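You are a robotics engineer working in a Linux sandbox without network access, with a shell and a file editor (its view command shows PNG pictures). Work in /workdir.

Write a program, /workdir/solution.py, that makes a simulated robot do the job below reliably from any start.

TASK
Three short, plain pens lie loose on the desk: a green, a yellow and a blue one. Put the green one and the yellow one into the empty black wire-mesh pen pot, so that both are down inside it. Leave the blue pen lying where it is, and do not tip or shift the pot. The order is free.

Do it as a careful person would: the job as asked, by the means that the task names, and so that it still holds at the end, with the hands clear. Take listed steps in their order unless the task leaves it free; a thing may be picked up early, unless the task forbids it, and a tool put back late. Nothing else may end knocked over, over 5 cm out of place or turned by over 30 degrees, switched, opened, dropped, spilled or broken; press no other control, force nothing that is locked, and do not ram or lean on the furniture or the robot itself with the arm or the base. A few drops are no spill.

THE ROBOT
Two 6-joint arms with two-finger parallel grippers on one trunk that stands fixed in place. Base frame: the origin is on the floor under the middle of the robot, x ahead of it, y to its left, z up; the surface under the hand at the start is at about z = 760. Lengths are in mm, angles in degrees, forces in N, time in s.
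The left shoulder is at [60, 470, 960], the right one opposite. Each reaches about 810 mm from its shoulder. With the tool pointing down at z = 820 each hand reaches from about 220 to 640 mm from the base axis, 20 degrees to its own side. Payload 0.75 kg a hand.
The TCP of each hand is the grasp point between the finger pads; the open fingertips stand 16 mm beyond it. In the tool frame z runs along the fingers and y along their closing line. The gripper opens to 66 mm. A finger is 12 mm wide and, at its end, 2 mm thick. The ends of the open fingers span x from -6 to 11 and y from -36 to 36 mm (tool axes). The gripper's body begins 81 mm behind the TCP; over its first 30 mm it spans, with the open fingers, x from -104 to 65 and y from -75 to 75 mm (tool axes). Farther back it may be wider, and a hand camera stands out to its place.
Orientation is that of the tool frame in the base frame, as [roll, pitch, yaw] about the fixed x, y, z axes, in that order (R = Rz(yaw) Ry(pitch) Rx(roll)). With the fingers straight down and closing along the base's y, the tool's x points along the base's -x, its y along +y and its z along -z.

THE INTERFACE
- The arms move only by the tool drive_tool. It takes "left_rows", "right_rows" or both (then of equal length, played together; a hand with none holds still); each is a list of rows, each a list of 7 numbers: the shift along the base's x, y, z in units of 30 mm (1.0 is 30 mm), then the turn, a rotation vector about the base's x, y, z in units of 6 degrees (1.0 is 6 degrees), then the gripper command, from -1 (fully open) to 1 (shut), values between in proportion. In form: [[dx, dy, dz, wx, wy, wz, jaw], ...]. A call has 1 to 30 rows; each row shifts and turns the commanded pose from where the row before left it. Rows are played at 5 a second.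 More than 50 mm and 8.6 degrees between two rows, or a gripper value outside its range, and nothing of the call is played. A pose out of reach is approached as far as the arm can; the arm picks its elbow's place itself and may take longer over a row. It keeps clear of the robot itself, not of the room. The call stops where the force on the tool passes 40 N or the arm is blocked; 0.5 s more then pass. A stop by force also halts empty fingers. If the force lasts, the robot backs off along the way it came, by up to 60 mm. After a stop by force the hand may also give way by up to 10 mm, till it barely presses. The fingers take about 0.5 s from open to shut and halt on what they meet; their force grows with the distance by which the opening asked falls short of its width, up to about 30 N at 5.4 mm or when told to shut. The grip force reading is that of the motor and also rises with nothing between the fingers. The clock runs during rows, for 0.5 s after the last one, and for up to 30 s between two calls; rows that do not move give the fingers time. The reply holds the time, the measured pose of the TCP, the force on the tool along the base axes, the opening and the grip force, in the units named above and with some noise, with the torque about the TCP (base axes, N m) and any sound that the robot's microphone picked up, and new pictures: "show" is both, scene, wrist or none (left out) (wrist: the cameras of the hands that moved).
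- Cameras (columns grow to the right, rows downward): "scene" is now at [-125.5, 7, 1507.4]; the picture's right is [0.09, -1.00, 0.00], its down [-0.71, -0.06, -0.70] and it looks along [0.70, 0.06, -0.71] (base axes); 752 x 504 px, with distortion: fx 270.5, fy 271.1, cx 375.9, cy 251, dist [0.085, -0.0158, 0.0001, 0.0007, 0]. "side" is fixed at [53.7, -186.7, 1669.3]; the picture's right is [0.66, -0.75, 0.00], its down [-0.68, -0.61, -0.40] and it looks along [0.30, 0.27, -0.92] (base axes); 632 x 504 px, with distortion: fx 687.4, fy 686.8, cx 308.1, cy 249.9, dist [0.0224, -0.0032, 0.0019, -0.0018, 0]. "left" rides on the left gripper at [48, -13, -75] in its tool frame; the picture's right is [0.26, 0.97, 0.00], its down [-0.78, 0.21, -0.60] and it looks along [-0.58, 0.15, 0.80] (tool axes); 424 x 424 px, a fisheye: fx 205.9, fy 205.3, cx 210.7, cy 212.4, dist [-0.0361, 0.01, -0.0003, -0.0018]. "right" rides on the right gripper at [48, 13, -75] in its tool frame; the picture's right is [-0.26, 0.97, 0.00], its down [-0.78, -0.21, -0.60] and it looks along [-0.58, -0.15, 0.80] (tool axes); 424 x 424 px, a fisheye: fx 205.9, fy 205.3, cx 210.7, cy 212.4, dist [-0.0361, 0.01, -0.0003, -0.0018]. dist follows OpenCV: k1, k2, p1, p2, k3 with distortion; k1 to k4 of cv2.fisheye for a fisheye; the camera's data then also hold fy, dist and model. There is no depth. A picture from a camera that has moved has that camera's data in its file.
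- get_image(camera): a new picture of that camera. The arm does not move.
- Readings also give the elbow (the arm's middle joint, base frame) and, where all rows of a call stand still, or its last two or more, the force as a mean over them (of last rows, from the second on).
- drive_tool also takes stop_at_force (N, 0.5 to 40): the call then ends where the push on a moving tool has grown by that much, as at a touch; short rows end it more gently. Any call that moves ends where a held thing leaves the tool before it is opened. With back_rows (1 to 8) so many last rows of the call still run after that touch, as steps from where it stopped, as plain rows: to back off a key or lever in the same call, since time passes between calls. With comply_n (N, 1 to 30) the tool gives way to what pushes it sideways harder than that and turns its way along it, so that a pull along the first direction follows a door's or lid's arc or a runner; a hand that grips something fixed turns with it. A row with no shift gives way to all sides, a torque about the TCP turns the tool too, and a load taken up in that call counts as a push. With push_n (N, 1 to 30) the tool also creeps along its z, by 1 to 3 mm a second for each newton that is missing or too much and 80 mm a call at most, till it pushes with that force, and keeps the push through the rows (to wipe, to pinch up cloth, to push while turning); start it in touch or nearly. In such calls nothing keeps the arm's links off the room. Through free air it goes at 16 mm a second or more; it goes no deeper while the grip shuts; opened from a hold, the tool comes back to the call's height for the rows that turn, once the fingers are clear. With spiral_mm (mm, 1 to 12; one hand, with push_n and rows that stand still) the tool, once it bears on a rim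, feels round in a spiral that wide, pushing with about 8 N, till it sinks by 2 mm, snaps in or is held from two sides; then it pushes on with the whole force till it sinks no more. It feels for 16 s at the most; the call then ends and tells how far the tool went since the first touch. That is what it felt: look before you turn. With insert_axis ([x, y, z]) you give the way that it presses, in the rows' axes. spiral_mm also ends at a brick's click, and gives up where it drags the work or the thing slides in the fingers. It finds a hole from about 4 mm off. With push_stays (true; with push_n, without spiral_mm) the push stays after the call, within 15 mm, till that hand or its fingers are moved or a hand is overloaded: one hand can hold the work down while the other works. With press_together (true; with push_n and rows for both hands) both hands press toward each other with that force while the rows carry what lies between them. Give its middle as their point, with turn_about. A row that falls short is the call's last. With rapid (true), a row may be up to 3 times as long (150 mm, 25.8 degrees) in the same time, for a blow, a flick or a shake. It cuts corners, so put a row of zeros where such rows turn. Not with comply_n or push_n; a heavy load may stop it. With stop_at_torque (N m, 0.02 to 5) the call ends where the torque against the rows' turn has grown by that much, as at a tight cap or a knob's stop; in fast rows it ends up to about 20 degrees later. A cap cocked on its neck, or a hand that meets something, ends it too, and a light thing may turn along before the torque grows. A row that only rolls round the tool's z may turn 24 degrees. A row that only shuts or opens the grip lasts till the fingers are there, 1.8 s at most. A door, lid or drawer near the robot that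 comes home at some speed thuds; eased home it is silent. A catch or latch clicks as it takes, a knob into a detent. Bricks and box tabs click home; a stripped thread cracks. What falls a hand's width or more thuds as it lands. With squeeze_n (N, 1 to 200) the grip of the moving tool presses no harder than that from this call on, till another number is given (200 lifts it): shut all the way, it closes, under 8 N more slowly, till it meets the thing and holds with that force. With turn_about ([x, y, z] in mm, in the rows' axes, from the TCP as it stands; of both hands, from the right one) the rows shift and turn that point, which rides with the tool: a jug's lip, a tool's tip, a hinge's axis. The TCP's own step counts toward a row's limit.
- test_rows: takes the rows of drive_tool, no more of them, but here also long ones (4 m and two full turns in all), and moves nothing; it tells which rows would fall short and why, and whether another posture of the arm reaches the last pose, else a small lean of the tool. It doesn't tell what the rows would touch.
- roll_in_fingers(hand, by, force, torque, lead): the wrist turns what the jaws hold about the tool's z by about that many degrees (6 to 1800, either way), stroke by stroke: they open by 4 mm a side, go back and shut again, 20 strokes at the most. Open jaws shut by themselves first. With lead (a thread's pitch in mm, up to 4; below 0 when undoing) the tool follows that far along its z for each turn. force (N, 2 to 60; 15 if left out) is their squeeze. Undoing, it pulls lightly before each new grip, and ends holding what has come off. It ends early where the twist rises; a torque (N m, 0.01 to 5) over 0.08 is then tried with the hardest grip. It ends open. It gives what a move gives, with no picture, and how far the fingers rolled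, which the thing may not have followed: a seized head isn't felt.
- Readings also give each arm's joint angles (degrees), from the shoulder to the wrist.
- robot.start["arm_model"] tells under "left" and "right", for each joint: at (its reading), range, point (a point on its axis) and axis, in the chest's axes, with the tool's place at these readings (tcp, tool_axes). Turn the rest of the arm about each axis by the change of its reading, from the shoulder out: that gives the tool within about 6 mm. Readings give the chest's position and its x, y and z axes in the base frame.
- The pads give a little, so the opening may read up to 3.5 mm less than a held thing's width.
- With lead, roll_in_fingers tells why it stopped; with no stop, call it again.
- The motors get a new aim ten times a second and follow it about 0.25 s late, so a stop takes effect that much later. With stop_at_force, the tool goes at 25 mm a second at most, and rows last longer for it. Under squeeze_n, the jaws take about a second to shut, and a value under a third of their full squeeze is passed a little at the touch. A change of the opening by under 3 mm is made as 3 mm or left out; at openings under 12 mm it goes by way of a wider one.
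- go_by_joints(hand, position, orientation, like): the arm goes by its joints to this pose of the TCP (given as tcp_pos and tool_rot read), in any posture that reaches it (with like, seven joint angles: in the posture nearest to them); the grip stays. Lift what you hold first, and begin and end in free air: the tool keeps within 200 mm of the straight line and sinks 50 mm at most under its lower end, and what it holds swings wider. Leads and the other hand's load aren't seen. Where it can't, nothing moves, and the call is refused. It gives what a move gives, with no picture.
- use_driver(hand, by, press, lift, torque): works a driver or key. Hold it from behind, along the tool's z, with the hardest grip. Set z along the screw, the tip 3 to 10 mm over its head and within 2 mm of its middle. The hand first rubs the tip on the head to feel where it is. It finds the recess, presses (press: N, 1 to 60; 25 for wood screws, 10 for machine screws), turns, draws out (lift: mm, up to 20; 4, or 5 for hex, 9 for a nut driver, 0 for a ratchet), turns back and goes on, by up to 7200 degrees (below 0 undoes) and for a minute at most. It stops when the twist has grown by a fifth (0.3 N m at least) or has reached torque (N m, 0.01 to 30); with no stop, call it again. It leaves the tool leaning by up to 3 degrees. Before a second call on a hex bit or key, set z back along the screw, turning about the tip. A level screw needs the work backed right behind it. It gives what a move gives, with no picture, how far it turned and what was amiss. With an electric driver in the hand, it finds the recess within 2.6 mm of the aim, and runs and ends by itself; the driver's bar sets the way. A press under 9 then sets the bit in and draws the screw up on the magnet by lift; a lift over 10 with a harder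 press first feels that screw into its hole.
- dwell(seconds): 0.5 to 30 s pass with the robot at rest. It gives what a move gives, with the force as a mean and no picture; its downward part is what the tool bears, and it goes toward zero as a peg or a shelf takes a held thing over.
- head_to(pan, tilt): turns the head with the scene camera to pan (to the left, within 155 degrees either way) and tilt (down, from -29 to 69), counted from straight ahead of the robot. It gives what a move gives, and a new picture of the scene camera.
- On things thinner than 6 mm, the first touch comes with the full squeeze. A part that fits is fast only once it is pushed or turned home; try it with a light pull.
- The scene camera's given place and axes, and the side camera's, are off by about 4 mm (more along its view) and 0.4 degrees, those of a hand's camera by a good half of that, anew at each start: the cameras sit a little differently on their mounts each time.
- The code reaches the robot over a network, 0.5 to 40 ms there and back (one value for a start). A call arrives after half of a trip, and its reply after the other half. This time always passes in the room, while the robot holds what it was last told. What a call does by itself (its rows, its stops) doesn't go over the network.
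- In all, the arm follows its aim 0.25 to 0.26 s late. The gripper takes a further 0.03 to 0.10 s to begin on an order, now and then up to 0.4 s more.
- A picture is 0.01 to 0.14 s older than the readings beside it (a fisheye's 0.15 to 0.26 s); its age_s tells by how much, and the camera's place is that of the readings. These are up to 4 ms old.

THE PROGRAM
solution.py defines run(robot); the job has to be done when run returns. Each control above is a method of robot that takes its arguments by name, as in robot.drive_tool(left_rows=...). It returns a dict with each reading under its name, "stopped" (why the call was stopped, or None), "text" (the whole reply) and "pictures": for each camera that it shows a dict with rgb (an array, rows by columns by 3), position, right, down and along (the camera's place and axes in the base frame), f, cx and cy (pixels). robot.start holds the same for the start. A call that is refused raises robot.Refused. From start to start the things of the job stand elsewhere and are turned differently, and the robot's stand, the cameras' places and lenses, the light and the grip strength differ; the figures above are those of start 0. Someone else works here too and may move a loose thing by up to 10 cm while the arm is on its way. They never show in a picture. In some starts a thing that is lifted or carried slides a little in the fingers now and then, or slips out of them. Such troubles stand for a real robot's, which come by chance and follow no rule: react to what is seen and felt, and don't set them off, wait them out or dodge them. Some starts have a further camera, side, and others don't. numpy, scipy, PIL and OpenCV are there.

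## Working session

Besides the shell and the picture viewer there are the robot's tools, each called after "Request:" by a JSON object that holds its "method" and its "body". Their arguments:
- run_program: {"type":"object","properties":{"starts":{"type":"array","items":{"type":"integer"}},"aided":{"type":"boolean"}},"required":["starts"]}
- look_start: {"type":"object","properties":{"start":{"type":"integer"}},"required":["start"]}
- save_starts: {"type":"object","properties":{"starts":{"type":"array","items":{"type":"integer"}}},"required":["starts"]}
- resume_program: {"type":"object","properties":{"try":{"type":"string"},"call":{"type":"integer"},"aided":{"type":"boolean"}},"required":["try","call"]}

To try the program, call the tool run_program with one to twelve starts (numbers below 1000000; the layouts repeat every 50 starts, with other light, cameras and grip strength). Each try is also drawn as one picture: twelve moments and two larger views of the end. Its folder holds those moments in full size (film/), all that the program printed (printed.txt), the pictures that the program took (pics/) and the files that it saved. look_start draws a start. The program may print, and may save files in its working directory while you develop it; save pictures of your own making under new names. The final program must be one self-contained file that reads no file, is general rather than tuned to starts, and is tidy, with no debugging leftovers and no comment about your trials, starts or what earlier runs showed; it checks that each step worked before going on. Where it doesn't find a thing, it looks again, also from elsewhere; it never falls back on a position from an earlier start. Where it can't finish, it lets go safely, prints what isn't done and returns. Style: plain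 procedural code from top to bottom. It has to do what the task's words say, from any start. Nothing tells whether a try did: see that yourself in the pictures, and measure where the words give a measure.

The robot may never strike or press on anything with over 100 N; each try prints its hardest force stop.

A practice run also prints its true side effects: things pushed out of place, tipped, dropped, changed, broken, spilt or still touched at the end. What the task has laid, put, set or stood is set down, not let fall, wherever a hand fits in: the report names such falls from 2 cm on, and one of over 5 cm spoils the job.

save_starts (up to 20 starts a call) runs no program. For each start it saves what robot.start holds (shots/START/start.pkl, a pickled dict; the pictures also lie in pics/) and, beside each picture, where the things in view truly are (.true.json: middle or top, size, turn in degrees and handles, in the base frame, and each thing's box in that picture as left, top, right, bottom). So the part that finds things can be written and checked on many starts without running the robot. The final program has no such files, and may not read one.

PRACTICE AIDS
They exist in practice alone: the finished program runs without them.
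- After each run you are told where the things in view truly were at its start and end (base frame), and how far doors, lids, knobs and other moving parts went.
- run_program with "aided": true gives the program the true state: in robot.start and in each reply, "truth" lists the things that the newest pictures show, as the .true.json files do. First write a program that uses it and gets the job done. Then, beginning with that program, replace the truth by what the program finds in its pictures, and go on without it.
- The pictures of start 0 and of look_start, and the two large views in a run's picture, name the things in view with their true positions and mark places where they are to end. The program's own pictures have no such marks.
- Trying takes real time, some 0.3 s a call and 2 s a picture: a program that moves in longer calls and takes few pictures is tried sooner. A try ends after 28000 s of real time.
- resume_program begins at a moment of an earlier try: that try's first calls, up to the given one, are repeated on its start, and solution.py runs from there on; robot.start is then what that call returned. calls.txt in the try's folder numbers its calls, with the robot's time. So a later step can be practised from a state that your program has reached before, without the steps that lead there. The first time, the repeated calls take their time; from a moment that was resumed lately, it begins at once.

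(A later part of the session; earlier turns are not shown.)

Request:
{"method": "run_program", "body": {"starts": [2,52,57,60,62,51,54,55], "aided": true}}

```text
start 2: the program ran to its end; ended at 204 s after 108 calls; force stops 0; side effects: none; picture: runs/025_start2/film.png
truly, at the start (base frame, mm): green mini pen middle [450.0, -120.0, 763.0], turned -70.0 degrees; pen pot middle [387.0, 57.0, 809.0], turned 92.0 degrees; yellow mini pen middle [450.0, 120.0, 763.0], turned -110.0 degrees; blue mini pen middle [450.0, 220.0, 763.0], turned -110.0 degrees; paste brush middle [373.0, 400.0, 765.0], turned -90.0 degrees; floral pocket mirror middle [591.0, -145.0, 765.0], turned -130.0 degrees; cream note card middle [590.0, 190.0, 761.0], turned -90.0 degrees; lemon print bag clip lever middle [627.0, -268.0, 781.0], turned to -0.0 degrees (shut 0.0, open 20.0); lemon print bag clip middle [630.0, -267.0, 775.0], turned -69.0 degrees; order pad middle [635.0, 40.0, 764.0], turned -86.0 degrees; ink pad lid middle [584.0, 380.0, 775.0], turned to -0.0 degrees (shut 0.0, open 178.0); ink pad middle [584.0, 380.0, 767.0], turned -90.0 degrees; paper flower middle [640.0, 285.0, 760.0], turned -80.0 degrees; pink flower magnet middle [688.0, -202.0, 783.0], turned -90.0 degrees
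truly, at the end (base frame, mm): green mini pen middle [384.0, 57.0, 785.0], turned 37.0 degrees; pen pot middle [387.0, 57.0, 809.0], turned 92.0 degrees; yellow mini pen middle [379.0, 50.0, 787.0], turned 30.0 degrees; paste brush middle [373.0, 400.0, 765.0], turned -90.0 degrees; blue mini pen middle [450.0, 220.0, 763.0], turned -110.0 degrees; ink pad lid middle [584.0, 380.0, 775.0], turned to -0.0 degrees (shut 0.0, open 178.0); ink pad middle [584.0, 380.0, 767.0], turned -90.0 degrees; long marker cap middle [621.0, -368.0, 775.0], turned 83.0 degrees; lemon print bag clip lever middle [627.0, -268.0, 781.0], turned to -0.0 degrees (shut 0.0, open 20.0); grey floral bag clip lever middle [620.0, -232.0, 781.0], turned to -0.0 degrees (shut 0.0, open 20.0); rubber stamp middle [600.0, 490.0, 799.0], turned -90.0 degrees; cream note card middle [590.0, 190.0, 761.0], turned -90.0 degrees; paper flower middle [640.0, 285.0, 760.0], turned -80.0 degrees; floral pocket mirror middle [591.0, -145.0, 765.0], turned -130.0 degrees; lilac crystal pen middle [655.0, -352.0, 774.0], turned 85.0 degrees; white pencil middle [675.0, -363.0, 774.0], turned 83.0 degrees
truly, parts that move: lemon print bag clip lever turns from 0 (shut) to 20 (open) degrees: -0 at the start, -0 to -0 on the way, -0 at the end; ink pad lid turns from 0 (shut) to 178 (open) degrees: -0 at the start, -0 to -0 on the way, -0 at the end; correction tape supply reel turns from 0 (shut) to 360 (open) degrees: -0 at the start, -0 to -0 on the way, -0 at the end; grey floral bag clip lever turns from 0 (shut) to 20 (open) degrees: -0 at the start, -0 to -0 on the way, -0 at the end; top left drawer cabinet drawer slides from 0 (shut) to 315 (open) mm: 0 at the start, 0 to 0 on the way, 0 at the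 end
Done: the green and the yellow pen are in the pot.

start 52: the program ran to its end; ended at 262 s after 142 calls; force stops 0; side effects: none; picture: runs/025_start52/film.png
truly, at the start (base frame, mm): green mini pen middle [450.0, -120.0, 763.0], turned -70.0 degrees; pen pot middle [387.0, 57.0, 809.0], turned 92.0 degrees; yellow mini pen middle [450.0, 120.0, 763.0], turned -110.0 degrees; blue mini pen middle [450.0, 220.0, 763.0], turned -110.0 degrees; floral pocket mirror middle [591.0, -145.0, 765.0], turned -130.0 degrees; grey floral bag clip lever middle [620.0, -232.0, 781.0], turned to -0.0 degrees (shut 0.0, open 20.0); grey floral bag clip middle [622.0, -230.0, 775.0], turned -55.0 degrees; lemon print bag clip lever middle [627.0, -268.0, 781.0], turned to -0.0 degrees (shut 0.0, open 20.0); lemon print bag clip middle [630.0, -267.0, 775.0], turned -69.0 degrees; paste brush middle [373.0, 400.0, 765.0], turned -90.0 degrees; order pad middle [635.0, 40.0, 764.0], turned -86.0 degrees; pink flower magnet middle [688.0, -202.0, 783.0], turned -90.0 degrees; yellow flower magnet middle [686.0, -226.0, 783.0], turned -90.0 degrees; cream note card middle [590.0, 190.0, 761.0], turned -90.0 degrees
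truly, at the end (base frame, mm): green mini pen middle [387.0, 57.0, 783.0], turned 101.0 degrees; pen pot middle [387.0, 57.0, 809.0], turned 92.0 degrees; yellow mini pen middle [380.0, 55.0, 785.0], turned 29.0 degrees; paste brush middle [373.0, 400.0, 765.0], turned -90.0 degrees; blue mini pen middle [450.0, 220.0, 763.0], turned -110.0 degrees; ink pad lid middle [584.0, 380.0, 775.0], turned to -0.0 degrees (shut 0.0, open 178.0); ink pad middle [584.0, 380.0, 767.0], turned -90.0 degrees; long marker cap middle [621.0, -368.0, 775.0], turned 83.0 degrees; lemon print bag clip lever middle [627.0, -268.0, 781.0], turned to -0.0 degrees (shut 0.0, open 20.0); grey floral bag clip lever middle [620.0, -232.0, 781.0], turned to -0.0 degrees (shut 0.0, open 20.0); lemon print bag clip middle [630.0, -267.0, 775.0], turned -69.0 degrees; grey floral bag clip middle [622.0, -230.0, 775.0], turned -55.0 degrees; rubber stamp middle [600.0, 490.0, 799.0], turned -90.0 degrees; cream note card middle [590.0, 190.0, 761.0], turned -90.0 degrees; lilac crystal pen middle [655.0, -352.0, 774.0], turned 85.0 degrees; floral pocket mirror middle [591.0, -145.0, 765.0], turned -130.0 degrees
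truly, parts that move: grey floral bag clip lever turns from 0 (shut) to 20 (open) degrees: -0 at the start, -0 to -0 on the way, -0 at the end; lemon print bag clip lever turns from 0 (shut) to 20 (open) degrees: -0 at the start, -0 to -0 on the way, -0 at the end; ink pad lid turns from 0 (shut) to 178 (open) degrees: -0 at the start, -0 to -0 on the way, -0 at the end; top left drawer cabinet drawer slides from 0 (shut) to 315 (open) mm: 0 at the start, 0 to 0 on the way, 0 at the end
Looking again: the fingers have missed the yellow pen.
Looking again: the left arm stopped: stopped in row 8 (left hand): the held thing left the tool; the commanded pose is now the measured one.
Done: the green and the yellow pen are in the pot.

start 57: the program ran to its end; ended at 196 s after 109 calls; force stops 0; side effects: none; picture: runs/025_start57/film.png
truly, at the start (base frame, mm): green mini pen middle [400.0, -120.0, 763.0], turned -70.0 degrees; pen pot middle [340.0, 28.0, 809.0], turned 39.0 degrees; yellow mini pen middle [400.0, 120.0, 763.0], turned -110.0 degrees; blue mini pen middle [400.0, 220.0, 763.0], turned -110.0 degrees; cream note card middle [540.0, 190.0, 761.0], turned -90.0 degrees; paste brush middle [323.0, 400.0, 765.0], turned -90.0 degrees; order pad middle [585.0, 40.0, 764.0], turned -86.0 degrees; ink pad lid middle [534.0, 380.0, 775.0], turned to -0.0 degrees (shut 0.0, open 178.0); floral pocket mirror middle [541.0, -145.0, 765.0], turned -130.0 degrees; paper flower middle [590.0, 285.0, 760.0], turned -80.0 degrees; ink pad middle [534.0, 380.0, 767.0], turned -90.0 degrees
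truly, at the end (base frame, mm): green mini pen middle [340.0, 27.0, 783.0], turned 156.0 degrees; pen pot middle [340.0, 28.0, 809.0], turned 39.0 degrees; yellow mini pen middle [334.0, 23.0, 787.0], turned 70.0 degrees; paste brush middle [323.0, 400.0, 765.0], turned -90.0 degrees; blue mini pen middle [400.0, 220.0, 763.0], turned -110.0 degrees; ink pad lid middle [534.0, 380.0, 775.0], turned to -0.0 degrees (shut 0.0, open 178.0); ink pad middle [534.0, 380.0, 767.0], turned -90.0 degrees; long marker cap middle [571.0, -368.0, 775.0], turned 83.0 degrees; lemon print bag clip lever middle [577.0, -268.0, 781.0], turned to -0.0 degrees (shut 0.0, open 20.0); grey floral bag clip lever middle [569.0, -232.0, 781.0], turned to -0.0 degrees (shut 0.0, open 20.0); cream note card middle [540.0, 190.0, 761.0], turned -90.0 degrees; rubber stamp middle [550.0, 490.0, 799.0], turned -90.0 degrees; paper flower middle [590.0, 285.0, 760.0], turned -80.0 degrees; lilac crystal pen middle [605.0, -352.0, 774.0], turned 85.0 degrees; floral pocket mirror middle [541.0, -145.0, 765.0], turned -130.0 degrees; teal highlighter middle [629.0, -321.0, 776.0], turned 82.0 degrees
truly, parts that move: ink pad lid turns from 0 (shut) to 178 (open) degrees: -0 at the start, -0 to -0 on the way, -0 at the end; lemon print bag clip lever turns from 0 (shut) to 20 (open) degrees: -0 at the start, -0 to -0 on the way, -0 at the end; grey floral bag clip lever turns from 0 (shut) to 20 (open) degrees: -0 at the start, -0 to -0 on the way, -0 at the end; correction tape supply reel turns from 0 (shut) to 360 (open) degrees: -0 at the start, -0 to -0 on the way, -0 at the end
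Done: the green and the yellow pen are in the pot.

start 60: the program ran to its end; ended at 213 s after 115 calls; force stops 0; side effects: none; picture: runs/025_start60/film.png
truly, at the start (base frame, mm): green mini pen middle [400.0, -120.0, 763.0], turned -70.0 degrees; pen pot middle [409.0, 4.0, 809.0], turned -162.0 degrees; yellow mini pen middle [400.0, 120.0, 763.0], turned -110.0 degrees; blue mini pen middle [400.0, 220.0, 763.0], turned -110.0 degrees; cream note card middle [540.0, 190.0, 761.0], turned -90.0 degrees; floral pocket mirror middle [541.0, -145.0, 765.0], turned -130.0 degrees; paste brush middle [323.0, 400.0, 765.0], turned -90.0 degrees; order pad middle [585.0, 40.0, 764.0], turned -86.0 degrees; lemon print bag clip lever middle [577.0, -268.0, 781.0], turned to -0.0 degrees (shut 0.0, open 20.0); paper flower middle [590.0, 285.0, 760.0], turned -80.0 degrees; ink pad lid middle [534.0, 380.0, 775.0], turned to -0.0 degrees (shut 0.0, open 178.0); ink pad middle [534.0, 380.0, 767.0], turned -90.0 degrees; green note card middle [640.0, 190.0, 761.0], turned -90.0 degrees; floral click pen middle [616.0, -306.0, 774.0], turned 85.0 degrees; mint sticky note pad middle [654.0, -217.0, 774.0], turned -85.0 degrees; teal highlighter middle [629.0, -321.0, 776.0], turned 82.0 degrees
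truly, at the end (base frame, mm): green mini pen middle [413.0, -2.0, 785.0], turned -43.0 degrees; pen pot middle [409.0, 4.0, 809.0], turned -162.0 degrees; yellow mini pen middle [402.0, 0.0, 786.0], turned 23.0 degrees; paste brush middle [323.0, 400.0, 765.0], turned -90.0 degrees; blue mini pen middle [400.0, 220.0, 763.0], turned -110.0 degrees; ink pad lid middle [534.0, 380.0, 775.0], turned to -0.0 degrees (shut 0.0, open 178.0); ink pad middle [534.0, 380.0, 767.0], turned -90.0 degrees; long marker cap middle [571.0, -368.0, 775.0], turned 83.0 degrees; lemon print bag clip lever middle [577.0, -268.0, 781.0], turned to -0.0 degrees (shut 0.0, open 20.0); grey floral bag clip lever middle [569.0, -232.0, 781.0], turned to -0.0 degrees (shut 0.0, open 20.0); rubber stamp middle [550.0, 490.0, 799.0], turned -90.0 degrees; cream note card middle [540.0, 190.0, 761.0], turned -90.0 degrees; paper flower middle [590.0, 285.0, 760.0], turned -80.0 degrees; lilac crystal pen middle [605.0, -352.0, 774.0], turned 85.0 degrees; floral pocket mirror middle [541.0, -145.0, 765.0], turned -130.0 degrees; teal highlighter middle [629.0, -321.0, 776.0], turned 82.0 degrees
truly, parts that move: lemon print bag clip lever turns from 0 (shut) to 20 (open) degrees: -0 at the start, -0 to -0 on the way, -0 at the end; ink pad lid turns from 0 (shut) to 178 (open) degrees: -0 at the start, -0 to -0 on the way, -0 at the end; correction tape supply reel turns from 0 (shut) to 360 (open) degrees: -0 at the start, -0 to -0 on the way, -0 at the end; grey floral bag clip lever turns from 0 (shut) to 20 (open) degrees: -0 at the start, -0 to -0 on the way, -0 at the end
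Looking again: the left arm stopped: stopped in row 3 (left hand): the held thing left the tool; the commanded pose is now the measured one.
Done: the green and the yellow pen are in the pot.

start 62: the program ran to its end; ended at 195 s after 106 calls; force stops 0; side effects: none; picture: runs/025_start62/film.png
truly, at the start (base frame, mm): green mini pen middle [450.0, -120.0, 763.0], turned -70.0 degrees; pen pot middle [432.0, -14.0, 809.0], turned -5.0 degrees; yellow mini pen middle [450.0, 120.0, 763.0], turned -110.0 degrees; blue mini pen middle [450.0, 220.0, 763.0], turned -110.0 degrees; cream note card middle [590.0, 190.0, 761.0], turned -90.0 degrees; floral pocket mirror middle [591.0, -145.0, 765.0], turned -130.0 degrees; paste brush middle [373.0, 400.0, 765.0], turned -90.0 degrees; grey floral bag clip lever middle [620.0, -232.0, 781.0], turned to -0.0 degrees (shut 0.0, open 20.0); grey floral bag clip middle [622.0, -230.0, 775.0], turned -55.0 degrees; order pad middle [635.0, 40.0, 764.0], turned -86.0 degrees; lemon print bag clip lever middle [627.0, -268.0, 781.0], turned to -0.0 degrees (shut 0.0, open 20.0); lemon print bag clip middle [630.0, -267.0, 775.0], turned -69.0 degrees
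truly, at the end (base frame, mm): green mini pen middle [432.0, -14.0, 783.0], turned -83.0 degrees; pen pot middle [432.0, -14.0, 809.0], turned -5.0 degrees; yellow mini pen middle [425.0, -18.0, 787.0], turned 22.0 degrees; paste brush middle [373.0, 400.0, 765.0], turned -90.0 degrees; blue mini pen middle [450.0, 220.0, 763.0], turned -110.0 degrees; ink pad lid middle [584.0, 380.0, 775.0], turned to -0.0 degrees (shut 0.0, open 178.0); ink pad middle [584.0, 380.0, 767.0], turned -90.0 degrees; long marker cap middle [621.0, -368.0, 775.0], turned 83.0 degrees; lemon print bag clip lever middle [627.0, -268.0, 781.0], turned to -0.0 degrees (shut 0.0, open 20.0); grey floral bag clip lever middle [620.0, -232.0, 781.0], turned to -0.0 degrees (shut 0.0, open 20.0); lemon print bag clip middle [630.0, -267.0, 775.0], turned -69.0 degrees; grey floral bag clip middle [622.0, -230.0, 775.0], turned -55.0 degrees; cream note card middle [590.0, 190.0, 761.0], turned -90.0 degrees; rubber stamp middle [600.0, 490.0, 799.0], turned -90.0 degrees; floral pocket mirror middle [591.0, -145.0, 765.0], turned -130.0 degrees; lilac crystal pen middle [655.0, -352.0, 774.0], turned 85.0 degrees
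truly, parts that move: grey floral bag clip lever turns from 0 (shut) to 20 (open) degrees: -0 at the start, -0 to -0 on the way, -0 at the end; lemon print bag clip lever turns from 0 (shut) to 20 (open) degrees: -0 at the start, -0 to -0 on the way, -0 at the end; ink pad lid turns from 0 (shut) to 178 (open) degrees: -0 at the start, -0 to -0 on the way, -0 at the end; correction tape supply reel turns from 0 (shut) to 360 (open) degrees: -0 at the start, -0 to -0 on the way, -0 at the end; top left drawer cabinet drawer slides from 0 (shut) to 315 (open) mm: 0 at the start, 0 to 0 on the way, 0 at the end; blue pocket notebook cover turns from 0 (shut) to 175 (open) degrees: -0 at the start, -0 to -0 on the way, -0 at the end
Done: the green and the yellow pen are in the pot.

start 51: the program ran to its end; ended at 193 s after 108 calls; force stops 0; side effects: none; picture: runs/025_start51/film.png
truly, at the start (base frame, mm): green mini pen middle [400.0, -120.0, 763.0], turned -70.0 degrees; pen pot middle [400.0, -19.0, 809.0], turned 28.0 degrees; yellow mini pen middle [400.0, 120.0, 763.0], turned -110.0 degrees; blue mini pen middle [400.0, 220.0, 763.0], turned -110.0 degrees; cream note card middle [540.0, 190.0, 761.0], turned -90.0 degrees; floral pocket mirror middle [541.0, -145.0, 765.0], turned -130.0 degrees; grey floral bag clip lever middle [570.0, -232.0, 781.0], turned to -0.0 degrees (shut 0.0, open 20.0); order pad middle [585.0, 40.0, 764.0], turned -86.0 degrees; paste brush middle [323.0, 400.0, 765.0], turned -90.0 degrees; lemon print bag clip lever middle [577.0, -268.0, 781.0], turned to -0.0 degrees (shut 0.0, open 20.0); lemon print bag clip middle [580.0, -267.0, 775.0], turned -69.0 degrees; paper flower middle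 [590.0, 285.0, 760.0], turned -80.0 degrees; ink pad lid middle [534.0, 380.0, 775.0], turned to -0.0 degrees (shut 0.0, open 178.0); green note card middle [640.0, 190.0, 761.0], turned -90.0 degrees; ink pad middle [534.0, 380.0, 767.0], turned -90.0 degrees; pink flower magnet middle [638.0, -202.0, 783.0], turned -90.0 degrees
truly, at the end (base frame, mm): green mini pen middle [403.0, -22.0, 785.0], turned 154.0 degrees; pen pot middle [400.0, -19.0, 809.0], turned 28.0 degrees; yellow mini pen middle [395.0, -22.0, 786.0], turned -167.0 degrees; paste brush middle [323.0, 400.0, 765.0], turned -90.0 degrees; blue mini pen middle [400.0, 220.0, 763.0], turned -110.0 degrees; ink pad lid middle [534.0, 380.0, 775.0], turned to -0.0 degrees (shut 0.0, open 178.0); ink pad middle [534.0, 380.0, 767.0], turned -90.0 degrees; long marker cap middle [571.0, -368.0, 775.0], turned 83.0 degrees; lemon print bag clip lever middle [577.0, -268.0, 781.0], turned to -0.0 degrees (shut 0.0, open 20.0); grey floral bag clip lever middle [570.0, -232.0, 781.0], turned to -0.0 degrees (shut 0.0, open 20.0); lemon print bag clip middle [580.0, -267.0, 775.0], turned -69.0 degrees; rubber stamp middle [550.0, 490.0, 799.0], turned -90.0 degrees; lilac crystal pen middle [605.0, -352.0, 774.0], turned 85.0 degrees; cream note card middle [540.0, 190.0, 761.0], turned -90.0 degrees; teal highlighter middle [629.0, -320.0, 776.0], turned 82.0 degrees; white pencil middle [625.0, -363.0, 774.0], turned 83.0 degrees
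truly, parts that move: grey floral bag clip lever turns from 0 (shut) to 20 (open) degrees: -0 at the start, -0 to -0 on the way, -0 at the end; lemon print bag clip lever turns from 0 (shut) to 20 (open) degrees: -0 at the start, -0 to -0 on the way, -0 at the end; ink pad lid turns from 0 (shut) to 178 (open) degrees: -0 at the start, -0 to -0 on the way, -0 at the end; top left drawer cabinet drawer slides from 0 (shut) to 315 (open) mm: 0 at the start, 0 to 0 on the way, 0 at the end
Done: the green and the yellow pen are in the pot.

start 54: the program ran to its end; ended at 194 s after 107 calls; force stops 0; side effects: none; picture: runs/025_start54/film.png
truly, at the start (base frame, mm): green mini pen middle [400.0, -120.0, 763.0], turned -70.0 degrees; pen pot middle [453.0, -34.0, 809.0], turned -92.0 degrees; yellow mini pen middle [400.0, 120.0, 763.0], turned -110.0 degrees; floral pocket mirror middle [541.0, -145.0, 765.0], turned -130.0 degrees; blue mini pen middle [400.0, 220.0, 763.0], turned -110.0 degrees; grey floral bag clip lever middle [570.0, -232.0, 781.0], turned to -0.0 degrees (shut 0.0, open 20.0); grey floral bag clip middle [572.0, -230.0, 775.0], turned -55.0 degrees; lemon print bag clip lever middle [577.0, -268.0, 781.0], turned to -0.0 degrees (shut 0.0, open 20.0); lemon print bag clip middle [580.0, -267.0, 775.0], turned -69.0 degrees; pink flower magnet middle [638.0, -202.0, 783.0], turned -90.0 degrees; yellow flower magnet middle [636.0, -226.0, 783.0], turned -90.0 degrees; long marker cap middle [571.0, -368.0, 775.0], turned 83.0 degrees; cream note card middle [540.0, 190.0, 761.0], turned -90.0 degrees; floral click pen middle [616.0, -306.0, 774.0], turned 85.0 degrees; order pad middle [585.0, 40.0,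 764.0], turned -86.0 degrees; teal highlighter middle [629.0, -320.0, 776.0], turned 82.0 degrees
truly, at the end (base frame, mm): green mini pen middle [452.0, -34.0, 784.0], turned 152.0 degrees; pen pot middle [453.0, -34.0, 809.0], turned -92.0 degrees; yellow mini pen middle [465.0, -55.0, 803.0], turned 24.0 degrees; paste brush middle [323.0, 400.0, 765.0], turned -90.0 degrees; blue mini pen middle [400.0, 220.0, 763.0], turned -110.0 degrees; ink pad lid middle [534.0, 380.0, 775.0], turned to -0.0 degrees (shut 0.0, open 178.0); ink pad middle [534.0, 380.0, 767.0], turned -90.0 degrees; long marker cap middle [571.0, -368.0, 775.0], turned 83.0 degrees; lemon print bag clip lever middle [577.0, -268.0, 781.0], turned to -0.0 degrees (shut 0.0, open 20.0); grey floral bag clip lever middle [570.0, -232.0, 781.0], turned to -0.0 degrees (shut 0.0, open 20.0); lemon print bag clip middle [580.0, -267.0, 775.0], turned -69.0 degrees; grey floral bag clip middle [572.0, -230.0, 775.0], turned -55.0 degrees; lilac crystal pen middle [605.0, -352.0, 774.0], turned 85.0 degrees; cream note card middle [540.0, 190.0, 761.0], turned -90.0 degrees; rubber stamp middle [550.0, 490.0, 799.0], turned -90.0 degrees; floral pocket mirror middle [541.0, -145.0, 765.0], turned -130.0 degrees
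truly, parts that move: grey floral bag clip lever turns from 0 (shut) to 20 (open) degrees: -0 at the start, -0 to -0 on the way, -0 at the end; lemon print bag clip lever turns from 0 (shut) to 20 (open) degrees: -0 at the start, -0 to -0 on the way, -0 at the end; ink pad lid turns from 0 (shut) to 178 (open) degrees: -0 at the start, -0 to -0 on the way, -0 at the end; blue pocket notebook cover turns from 0 (shut) to 175 (open) degrees: -0 at the start, -0 to -0 on the way, -0 at the end
Done: the green and the yellow pen are in the pot.

start 55: the program ran to its end; ended at 236 s after 121 calls; force stops 0; side effects: none; picture: runs/025_start55/film.png
truly, at the start (base frame, mm): green mini pen middle [450.0, -70.0, 763.0], turned -70.0 degrees; pen pot middle [399.0, 99.0, 809.0], turned 75.0 degrees; yellow mini pen middle [450.0, 170.0, 763.0], turned -110.0 degrees; blue mini pen middle [450.0, 270.0, 763.0], turned -110.0 degrees; cream note card middle [590.0, 240.0, 761.0], turned -90.0 degrees; paste brush middle [373.0, 450.0, 765.0], turned -90.0 degrees; floral pocket mirror middle [591.0, -95.0, 765.0], turned -130.0 degrees; lemon print bag clip lever middle [627.0, -218.0, 781.0], turned to -0.0 degrees (shut 0.0, open 20.0); order pad middle [635.0, 90.0, 764.0], turned -86.0 degrees; ink pad lid middle [584.0, 430.0, 775.0], turned to -0.0 degrees (shut 0.0, open 178.0); paper flower middle [640.0, 335.0, 760.0], turned -80.0 degrees; ink pad middle [584.0, 430.0, 767.0], turned -90.0 degrees; green note card middle [690.0, 240.0, 761.0], turned -90.0 degrees; pink flower magnet middle [688.0, -152.0, 783.0], turned -90.0 degrees; long marker cap middle [621.0, -318.0, 775.0], turned 83.0 degrees; yellow flower magnet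 middle [686.0, -176.0, 783.0], turned -90.0 degrees
truly, at the end (base frame, mm): green mini pen middle [409.0, 121.0, 803.0], turned 174.0 degrees; pen pot middle [399.0, 99.0, 809.0], turned 75.0 degrees; yellow mini pen middle [398.0, 99.0, 783.0], turned -2.0 degrees; paste brush middle [373.0, 450.0, 765.0], turned -90.0 degrees; blue mini pen middle [450.0, 270.0, 763.0], turned -110.0 degrees; ink pad lid middle [584.0, 430.0, 775.0], turned to -0.0 degrees (shut 0.0, open 178.0); ink pad middle [584.0, 430.0, 767.0], turned -90.0 degrees; cream note card middle [590.0, 240.0, 761.0], turned -90.0 degrees; long marker cap middle [621.0, -318.0, 775.0], turned 83.0 degrees; paper flower middle [640.0, 335.0, 760.0], turned -80.0 degrees; lemon print bag clip lever middle [627.0, -218.0, 781.0], turned to -0.0 degrees (shut 0.0, open 20.0); rubber stamp middle [600.0, 540.0, 799.0], turned -90.0 degrees; grey floral bag clip lever middle [620.0, -182.0, 781.0], turned to -0.0 degrees (shut 0.0, open 20.0); lilac crystal pen middle [655.0, -302.0, 774.0], turned 85.0 degrees; white pencil middle [675.0, -313.0, 774.0], turned 83.0 degrees; teal highlighter middle [679.0, -270.0, 776.0], turned 82.0 degrees
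truly, parts that move: lemon print bag clip lever turns from 0 (shut) to 20 (open) degrees: -0 at the start, -0 to -0 on the way, -0 at the end; ink pad lid turns from 0 (shut) to 178 (open) degrees: -0 at the start, -0 to -0 on the way, -0 at the end; correction tape supply reel turns from 0 (shut) to 360 (open) degrees: -0 at the start, -0 to -0 on the way, -0 at the end; grey floral bag clip lever turns from 0 (shut) to 20 (open) degrees: -0 at the start, -0 to -0 on the way, -0 at the end; top left drawer cabinet drawer slides from 0 (shut) to 315 (open) mm: 0 at the start, 0 to 0 on the way, 0 at the end
Looking again: the green pen isn't seen where it was.
Done: the green and the yellow pen are in the pot.
```

```bash
cd /workdir; ls; ls dev dev/parts; cat dev/build.sh; cat dev/parts/10_const.py dev/parts/20_cam.py dev/parts/25_pen.py dev/parts/30_pot.py
```

```text
__pycache__
dev
lay.py
pics
runs
shots
solution.py
start0
v
dev:
a1.py
a2.py
a3.py
a4.py
a5.py
build.sh
ed.py
geo.py
kin.py
load.py
mkset.py
p1.py
p2.py
p3.py
parts
parts_v1
parts_v2
parts_v3
plib.py
probe
rend.py
set.pkl
set2.pkl
set3.pkl
sheet.py
show.sh
summ.py
t1.py
t2.py
t_band.py
t_band2.py
t_band3.py
t_band4.py
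t_band5.py
t_calls.py
t_fall.py
t_fing.py
t_fing2.py
t_fit.py
t_fit2.py
t_fit3.py
t_grip.py
t_grip2.py
t_ins.py
t_lead.py
t_lead2.py
t_m3.py
t_mask.py
t_mount.py
t_mount2.py
t_opt.py
t_opt2.py
t_opt3.py
t_ov.py
t_pen.py
t_pot.py
t_reach.py
t_rim.py
t_scene.py
t_short.py
t_taper.py
t_tip.py
t_txt.py
t_view.py
t_when.py
wrap.py

dev/parts:
10_const.py
20_cam.py
25_pen.py
30_pot.py
40_shape.py
50_move.py
55_look.py
60_plan.py
70_task.py
cd /workdir; cat dev/parts/*.py dev/wrap.py > solution.py; python3 -m py_compile solution.py
"""Put the green and the yellow pen into the wire-mesh pen pot.

The fingers fit only a little way into the pot. So each pen is taken by one end
with the hand at a slant, turned to hang down, lowered until its free end is
just over the pot's floor, and let go there. The head camera tells roughly where
things are; the cameras on the hands confirm them and guide every close move.

Lengths are in mm, angles in degrees, places in the base frame unless noted.
"""
import itertools

import cv2
import numpy as np
from scipy.spatial.transform import Rotation

WANTED = ("green", "yellow")
ROUNDS = 12   # how often a pen may be gone for, in all

UP = np.array([0.0, 0.0, 1.0])
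DESK_Z = 760.0
DESK_AREA = ((210.0, 640.0), (-440.0, 440.0))   # the x and y range that is searched
PEN_LENGTH, PEN_RADIUS = 80.0, 3.5
POT_HEIGHT, POT_RADIUS, MESH_RADIUS = 98.0, 40.0, 39.0
PEN_Z, RIM_Z = DESK_Z + PEN_RADIUS, DESK_Z + POT_HEIGHT
LEANING_PEN_Z = DESK_Z + 23.0   # where a pen that leans in the pot crosses the pot's axis

CARRY_Z = RIM_Z + 100.0   # the pinch's height at which a hanging pen clears the pot
PICK_OPENING, RELEASE_OPENING = 22.0, 13.0
RIM_GAP = 9.0   # kept between the fingers and the middle of the rim


class Trouble(Exception):
    """A step didn't work; the message says what was seen or felt."""


# ---------------------------------------------------------------- pictures

def unit(v):
    return v / (np.linalg.norm(v, axis=-1, keepdims=True) + 1e-12)


def level(angle):
    """The horizontal unit vector with this heading."""
    a = np.radians(angle)
    return np.stack([np.cos(a), np.sin(a), np.zeros_like(a)], axis=-1)


def heading_of(v):
    return np.degrees(np.arctan2(v[1], v[0]))


def apart(a, b):
    """The distance between places, seen from above."""
    return np.linalg.norm((a - b)[..., :2], axis=-1)


def around(point, reach):
    return (point[0] - reach, point[0] + reach), (point[1] - reach, point[1] + reach)


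def grid_over(area, step, z):
    (x0, x1), (y0, y1) = area
    x, y = np.meshgrid(np.arange(x0, x1, step), np.arange(y0, y1, step), indexing="ij")
    return np.stack([x, y, np.full_like(x, z)], axis=-1)


def project(cam, points):
    """Pixels of points in a picture."""
    q = (points - cam["position"]) @ np.array([cam["right"], cam["down"], cam["along"]]).T
    x, y, z = q[..., 0], q[..., 1], q[..., 2]
    k = cam.get("dist", np.zeros(5))
    if cam.get("model") == "fisheye":
        r = np.hypot(x, y) + 1e-9
        angle = np.minimum(np.arctan2(r, z), 1.4)
        s = angle * np.polyval([k[3], k[2], k[1], k[0], 1.0], angle ** 2) / r
        a, b = x * s, y * s
    else:
        x, y = x / np.maximum(z, 1.0), y / np.maximum(z, 1.0)
        r2 = np.minimum(x * x + y * y, 3.0)
        s = np.polyval([k[4], k[1], k[0], 1.0], r2)
        a = x * s + 2 * k[2] * x * y + k[3] * (r2 + 2 * x * x)
        b = y * s + 2 * k[3] * x * y + k[2] * (r2 + 2 * y * y)
    return np.stack([cam["cx"] + cam["f"] * a, cam["cy"] + cam.get("fy", cam["f"]) * b], axis=-1)


def sample(cam, image, points):
    """Values of an image at a 2-D array of points; NaN where the camera doesn't see them."""
    uv = project(cam, points).astype(np.float32)
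    values = cv2.remap(image, uv, None, cv2.INTER_LINEAR, borderValue=(np.nan,) * 4)
    if cam.get("model") == "fisheye":
        values[np.hypot(uv[..., 0] - cam["cx"], uv[..., 1] - cam["cy"]) > 0.495 * len(image)] = np.nan
    return values


def shade_of(cam, gap):
    """Log brightness, blurred to suit samples that lie gap pixels from an edge."""
    grey = cam["rgb"].astype(np.float32).mean(axis=2)
    return cv2.GaussianBlur(np.log(grey + 8.0), (0, 0), 0.55 * gap)


def across_line(cam, points, tangent):
    """At points of a line: the direction that crosses it in the picture, and a pixel's size."""
    sight = points - cam["position"]
    return unit(np.cross(tangent, sight)), np.linalg.norm(sight, axis=-1, keepdims=True) / cam["f"]


def edge_contrast(cam, shade, points, tangent, outward, gap):
    """How much brighter it is gap pixels from a line on its outward side than on the other."""
    normal, pixel = across_line(cam, points, tangent)
    step = gap * pixel * normal * np.sign(np.sum(normal * outward, axis=-1, keepdims=True))
    return sample(cam, shade, points + step) - sample(cam, shade, points - step)


def climb(scores_of, guesses, spread, per_pixel, gaps):
    """The parameters near the guesses that score best, and their score; evolved from coarse to fine."""
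    random, kept = np.random.default_rng(0), 200
    tries = random.normal(np.repeat(guesses, 3000 // len(guesses), axis=0), spread)
    for gap in gaps:
        scores = scores_of(tries, gap)
        for _ in range(22):
            order = np.argsort(-scores)[:kept]
            a, b, c = tries[random.choice(order, (3, kept))]
            new = random.normal(a + random.uniform(0.1, 0.8, (kept, 1)) * (b - c), gap / 4 * np.array(per_pixel))
            tries, scores = np.vstack([tries[order], new]), np.r_[scores[order], scores_of(new, gap)]
    return tries[np.argsort(-scores)[:10]].mean(axis=0), float(scores.max())


# ---------------------------------------------------------------- seeing a pen

def tint_of(cam, colour):
    """How strongly each pixel has this pen's colour, whatever the light: about 0 to 1."""
    rgb = cv2.GaussianBlur(cam["rgb"].astype(np.float32), (0, 0), 0.6)
    bright = rgb.mean(axis=2)
    plain = (bright > 25) & (bright < 200) & (np.ptp(rgb, axis=2) < 0.6 * bright)
    if plain.any():
        rgb /= np.median(rgb[plain] / bright[plain][:, None], axis=0)
    r, g, b = rgb[..., 0], rgb[..., 1], rgb[..., 2]
    excess = {"green": g - np.maximum(r, 0.7 * b + 0.3 * r),
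              "yellow": np.minimum(r, g) - b - 0.5 * np.maximum(g - r, 0.0),
              "blue": b - np.maximum(r, g)}[colour]
    return np.maximum(excess, 0.0) / (rgb.max(axis=2) + 25.0)


def search_pen(cam, tint, area):
    """The middle, heading and score of the best pen-shaped streak of colour on the desk."""
    step, margin = 2.0, 60.0
    (x0, x1), (y0, y1) = area
    grid = grid_over(((x0 - margin, x1 + margin), (y0 - margin, y1 + margin)), step, PEN_Z)
    top = np.nan_to_num(sample(cam, tint, grid))
    x, y = np.meshgrid(*[np.arange(-margin, margin + 1, step)] * 2, indexing="ij")
    inner = (slice(int(margin / step), -int(margin / step)),) * 2
    best = (grid[0, 0], 0.0, -1.0)
    for angle in np.arange(0.0, 180.0, 6.0):
        c, s, _ = level(angle)
        along, across = x * c + y * s, y * c - x * s

        def mean(a0, a1, b0, b1):
            box = ((along >= a0) & (along <= a1) & (across >= b0) & (across <= b1)).astype(np.float32)
            return cv2.filter2D(top, -1, box / box.sum())[inner]

        body = np.minimum(mean(-34, 0, -2.5, 2.5), mean(0, 34, -2.5, 2.5))
        beside = np.maximum(mean(-40, 40, 9, 20), mean(-40, 40, -20, -9))
        beyond = np.maximum(mean(48, 60, -3, 3), mean(-60, -48, -3, 3))
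        score = body - 2 * beside - beyond
        if score.max() > best[2]:
            best = (grid[inner].reshape(-1, 3)[score.argmax()], angle, float(score.max()))
    return best


def trace_pen(cam, tint, middle, angle):
    """The blunt and the pointed end of the streak near a rough middle and heading, or None."""
    along, across = np.arange(-70.0, 70.1, 0.5), np.arange(-9.0, 9.1, 0.5)
    for _ in range(3):
        d, n = level(angle), level(angle + 90.0)
        strip = np.nan_to_num(sample(cam, tint, middle + along[:, None, None] * d + across[:, None] * n))
        core = cv2.blur(strip[:, np.abs(across) <= 4].max(axis=1)[:, None], (1, 3))
        strength = np.median(core[np.abs(along) < 30])
        on = cv2.morphologyEx((core > 0.5 * strength).astype(np.uint8), cv2.MORPH_CLOSE, np.ones((17, 1)))
        runs = cv2.connectedComponents(on)[1][:, 0]
        if strength <= 0 or on.sum() < 40:
            return None
        run = runs == 1 + np.argmax(np.bincount(runs)[1:])
        weight = np.maximum(strip[run] - 0.4 * strength, 0.0) + 1e-6
        mass = weight.sum(axis=1)
        slope, offset = np.polyfit(along[run], weight @ across / mass, 1, w=np.sqrt(mass))
        ends = np.array([middle + a * d + (offset + slope * a) * n for a in along[run][[0, -1]]])
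        middle, angle = ends.mean(axis=0), heading_of(ends[1] - ends[0])
    width = np.sum(strip[run] > 0.5 * strip[run].max(axis=1, keepdims=True), axis=1)
    return ends if width[1:9].sum() > width[-9:-1].sum() else ends[::-1]


def lying_pen(cam, colour, area):
    """The ends of as much of this pen as the picture shows on the desk in the area, or None."""
    tint = tint_of(cam, colour)
    middle, angle, score = search_pen(cam, tint, area)
    ends = trace_pen(cam, tint, middle, angle) if score > 0.15 else None
    note('   pen', colour, score, None if ends is None else (ends[0], apart(*ends), heading_of(ends[1] - ends[0])))
    return ends


def is_whole(ends):
    return ends is not None and 0.78 * PEN_LENGTH < apart(*ends) < 1.15 * PEN_LENGTH


def pen_in_pot(cam, colour, rim):
    """Whether a picture from above shows this pen's colour over the pot's floor."""
    floor = grid_over(around(rim, POT_RADIUS), 1.0, rim[2] - POT_HEIGHT + PEN_RADIUS)
    tint = np.nan_to_num(sample(cam, tint_of(cam, colour), floor))
    note('   inside', colour, [int(np.sum((tint > t) & (apart(floor, rim) < POT_RADIUS - 8.0))) for t in (0.06, 0.09, 0.12, 0.16, 0.2)])
    return np.sum((tint > 0.12) & (apart(floor, rim) < POT_RADIUS - 8.0)) > 50


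# ---------------------------------------------------------------- seeing the pot

# The upright faces of the hoops at the pot's rim and foot: radius, and top and
# bottom counted from the rim. The camera sees the outer face on the near side only.
INNER_FACES = ((37.5, 0.0, -7.0), (38.0, -88.5, -95.0))
OUTER_FACES = ((40.0, 0.0, -7.0), (41.0, -88.5, -98.0))


def pot_scores(cam, middles, axes, gap):
    """How well pots with these middles and axes fit a picture, from -1 to 1.

    The hoops' faces are darker than what borders them, and the mesh is darker
    than the desk along its two flanks.
    """
    shade = shade_of(cam, gap)
    if "fingers" in cam:
        shade[cam["fingers"]] = np.nan
    axes = axes[:, None]
    rims = middles[:, None] + POT_HEIGHT / 2 * axes
    view = cam["position"] - rims
    toward = view - np.sum(view * axes, axis=-1, keepdims=True) * axes
    flank = np.arccos(np.minimum(MESH_RADIUS / np.linalg.norm(toward, axis=-1, keepdims=True), 1.0))
    toward = unit(toward)
    across = np.cross(axes, toward)
    far = np.pi + (np.pi - flank) * np.linspace(-0.9, 0.9, 20)[:, None]
    near = flank * np.linspace(-0.85, 0.85, 10)[:, None]

    contrasts, weights = [], []
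    for angle, faces in ((far, INNER_FACES), (near, OUTER_FACES)):
        out = np.cos(angle) * toward + np.sin(angle) * across
        for radius, top, bottom in faces:
            points = rims + (top + bottom) / 2 * axes + radius * out
            normal, pixel = across_line(cam, points, np.cross(axes, out))
            half = np.abs(np.sum(normal * axes, axis=-1, keepdims=True)) * (top - bottom) / 2
            for way in (normal, -normal):
                contrasts.append(sample(cam, shade, points + (half + gap * pixel) * way)
                                 - sample(cam, shade, points + np.maximum(half - gap * pixel, 0.0) * way))
                weights.append(np.tanh(half / pixel)[..., 0])
    for angle in (flank, -flank):
        out = np.cos(angle) * toward + np.sin(angle) * across
        points = rims + np.linspace(-14.0, -82.0, 10)[:, None] * axes + MESH_RADIUS * out
        contrasts.append(edge_contrast(cam, shade, points, axes, out, gap))
        weights.append(np.ones(points.shape[:2]))
    votes, weights = np.tanh(np.hstack(contrasts) / 0.1), np.hstack(weights)
    seen = np.sum(weights * np.isfinite(votes), axis=1)
    return np.nansum(weights * votes, axis=1) / np.maximum(seen, 0.9 * weights.sum(axis=1))


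def search_pot(cam, area, slant):
    """The rim's centre, axis and score of the best fit in the area; slant: how far the view may lean."""
    height, slope = DESK_Z + POT_HEIGHT / 2, np.radians(slant)

    def scores_of(tries, gap):
        strays = np.sum((tries[:, 3:] / slope) ** 2, axis=1) + ((tries[:, 2] - height) / 9.0) ** 2
        return pot_scores(cam, tries[:, :3], unit(np.c_[tries[:, 3:], np.ones(len(tries))]), gap) - 0.01 * strays

    middles = grid_over(area, 5.0, height).reshape(-1, 3)
    upright = np.c_[middles, np.zeros((len(middles), 2))]
    gap = float(np.clip(4.0 * cam["f"] / np.linalg.norm(middles.mean(axis=0) - cam["position"]), 1.3, 4.0))
    scores = np.concatenate([scores_of(part, gap) for part in np.array_split(upright, len(upright) // 3000 + 1)])
    best, score = climb(scores_of, upright[np.argsort(-scores)[:100]], [4.0, 4.0, 7.0, slope, slope],
                        [1.0, 1.0, 2.0, slope / 4, slope / 4], (max(0.7 * gap, 1.3), 1.3))
    axis = unit(np.r_[best[3:], 1.0])
    return best[:3] + POT_HEIGHT / 2 * axis, axis, score


def pot_in_view(cam, rim):
    """Whether a pot in this place would show nearly whole in a hand's picture."""
    hoops = rim + POT_RADIUS * level(np.arange(0.0, 360.0, 18.0)) - np.array([0.0, POT_HEIGHT])[:, None, None] * UP
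    return np.mean(sample(cam, cam["fingers"].astype(np.float32), hoops) == 0.0) > 0.9
```

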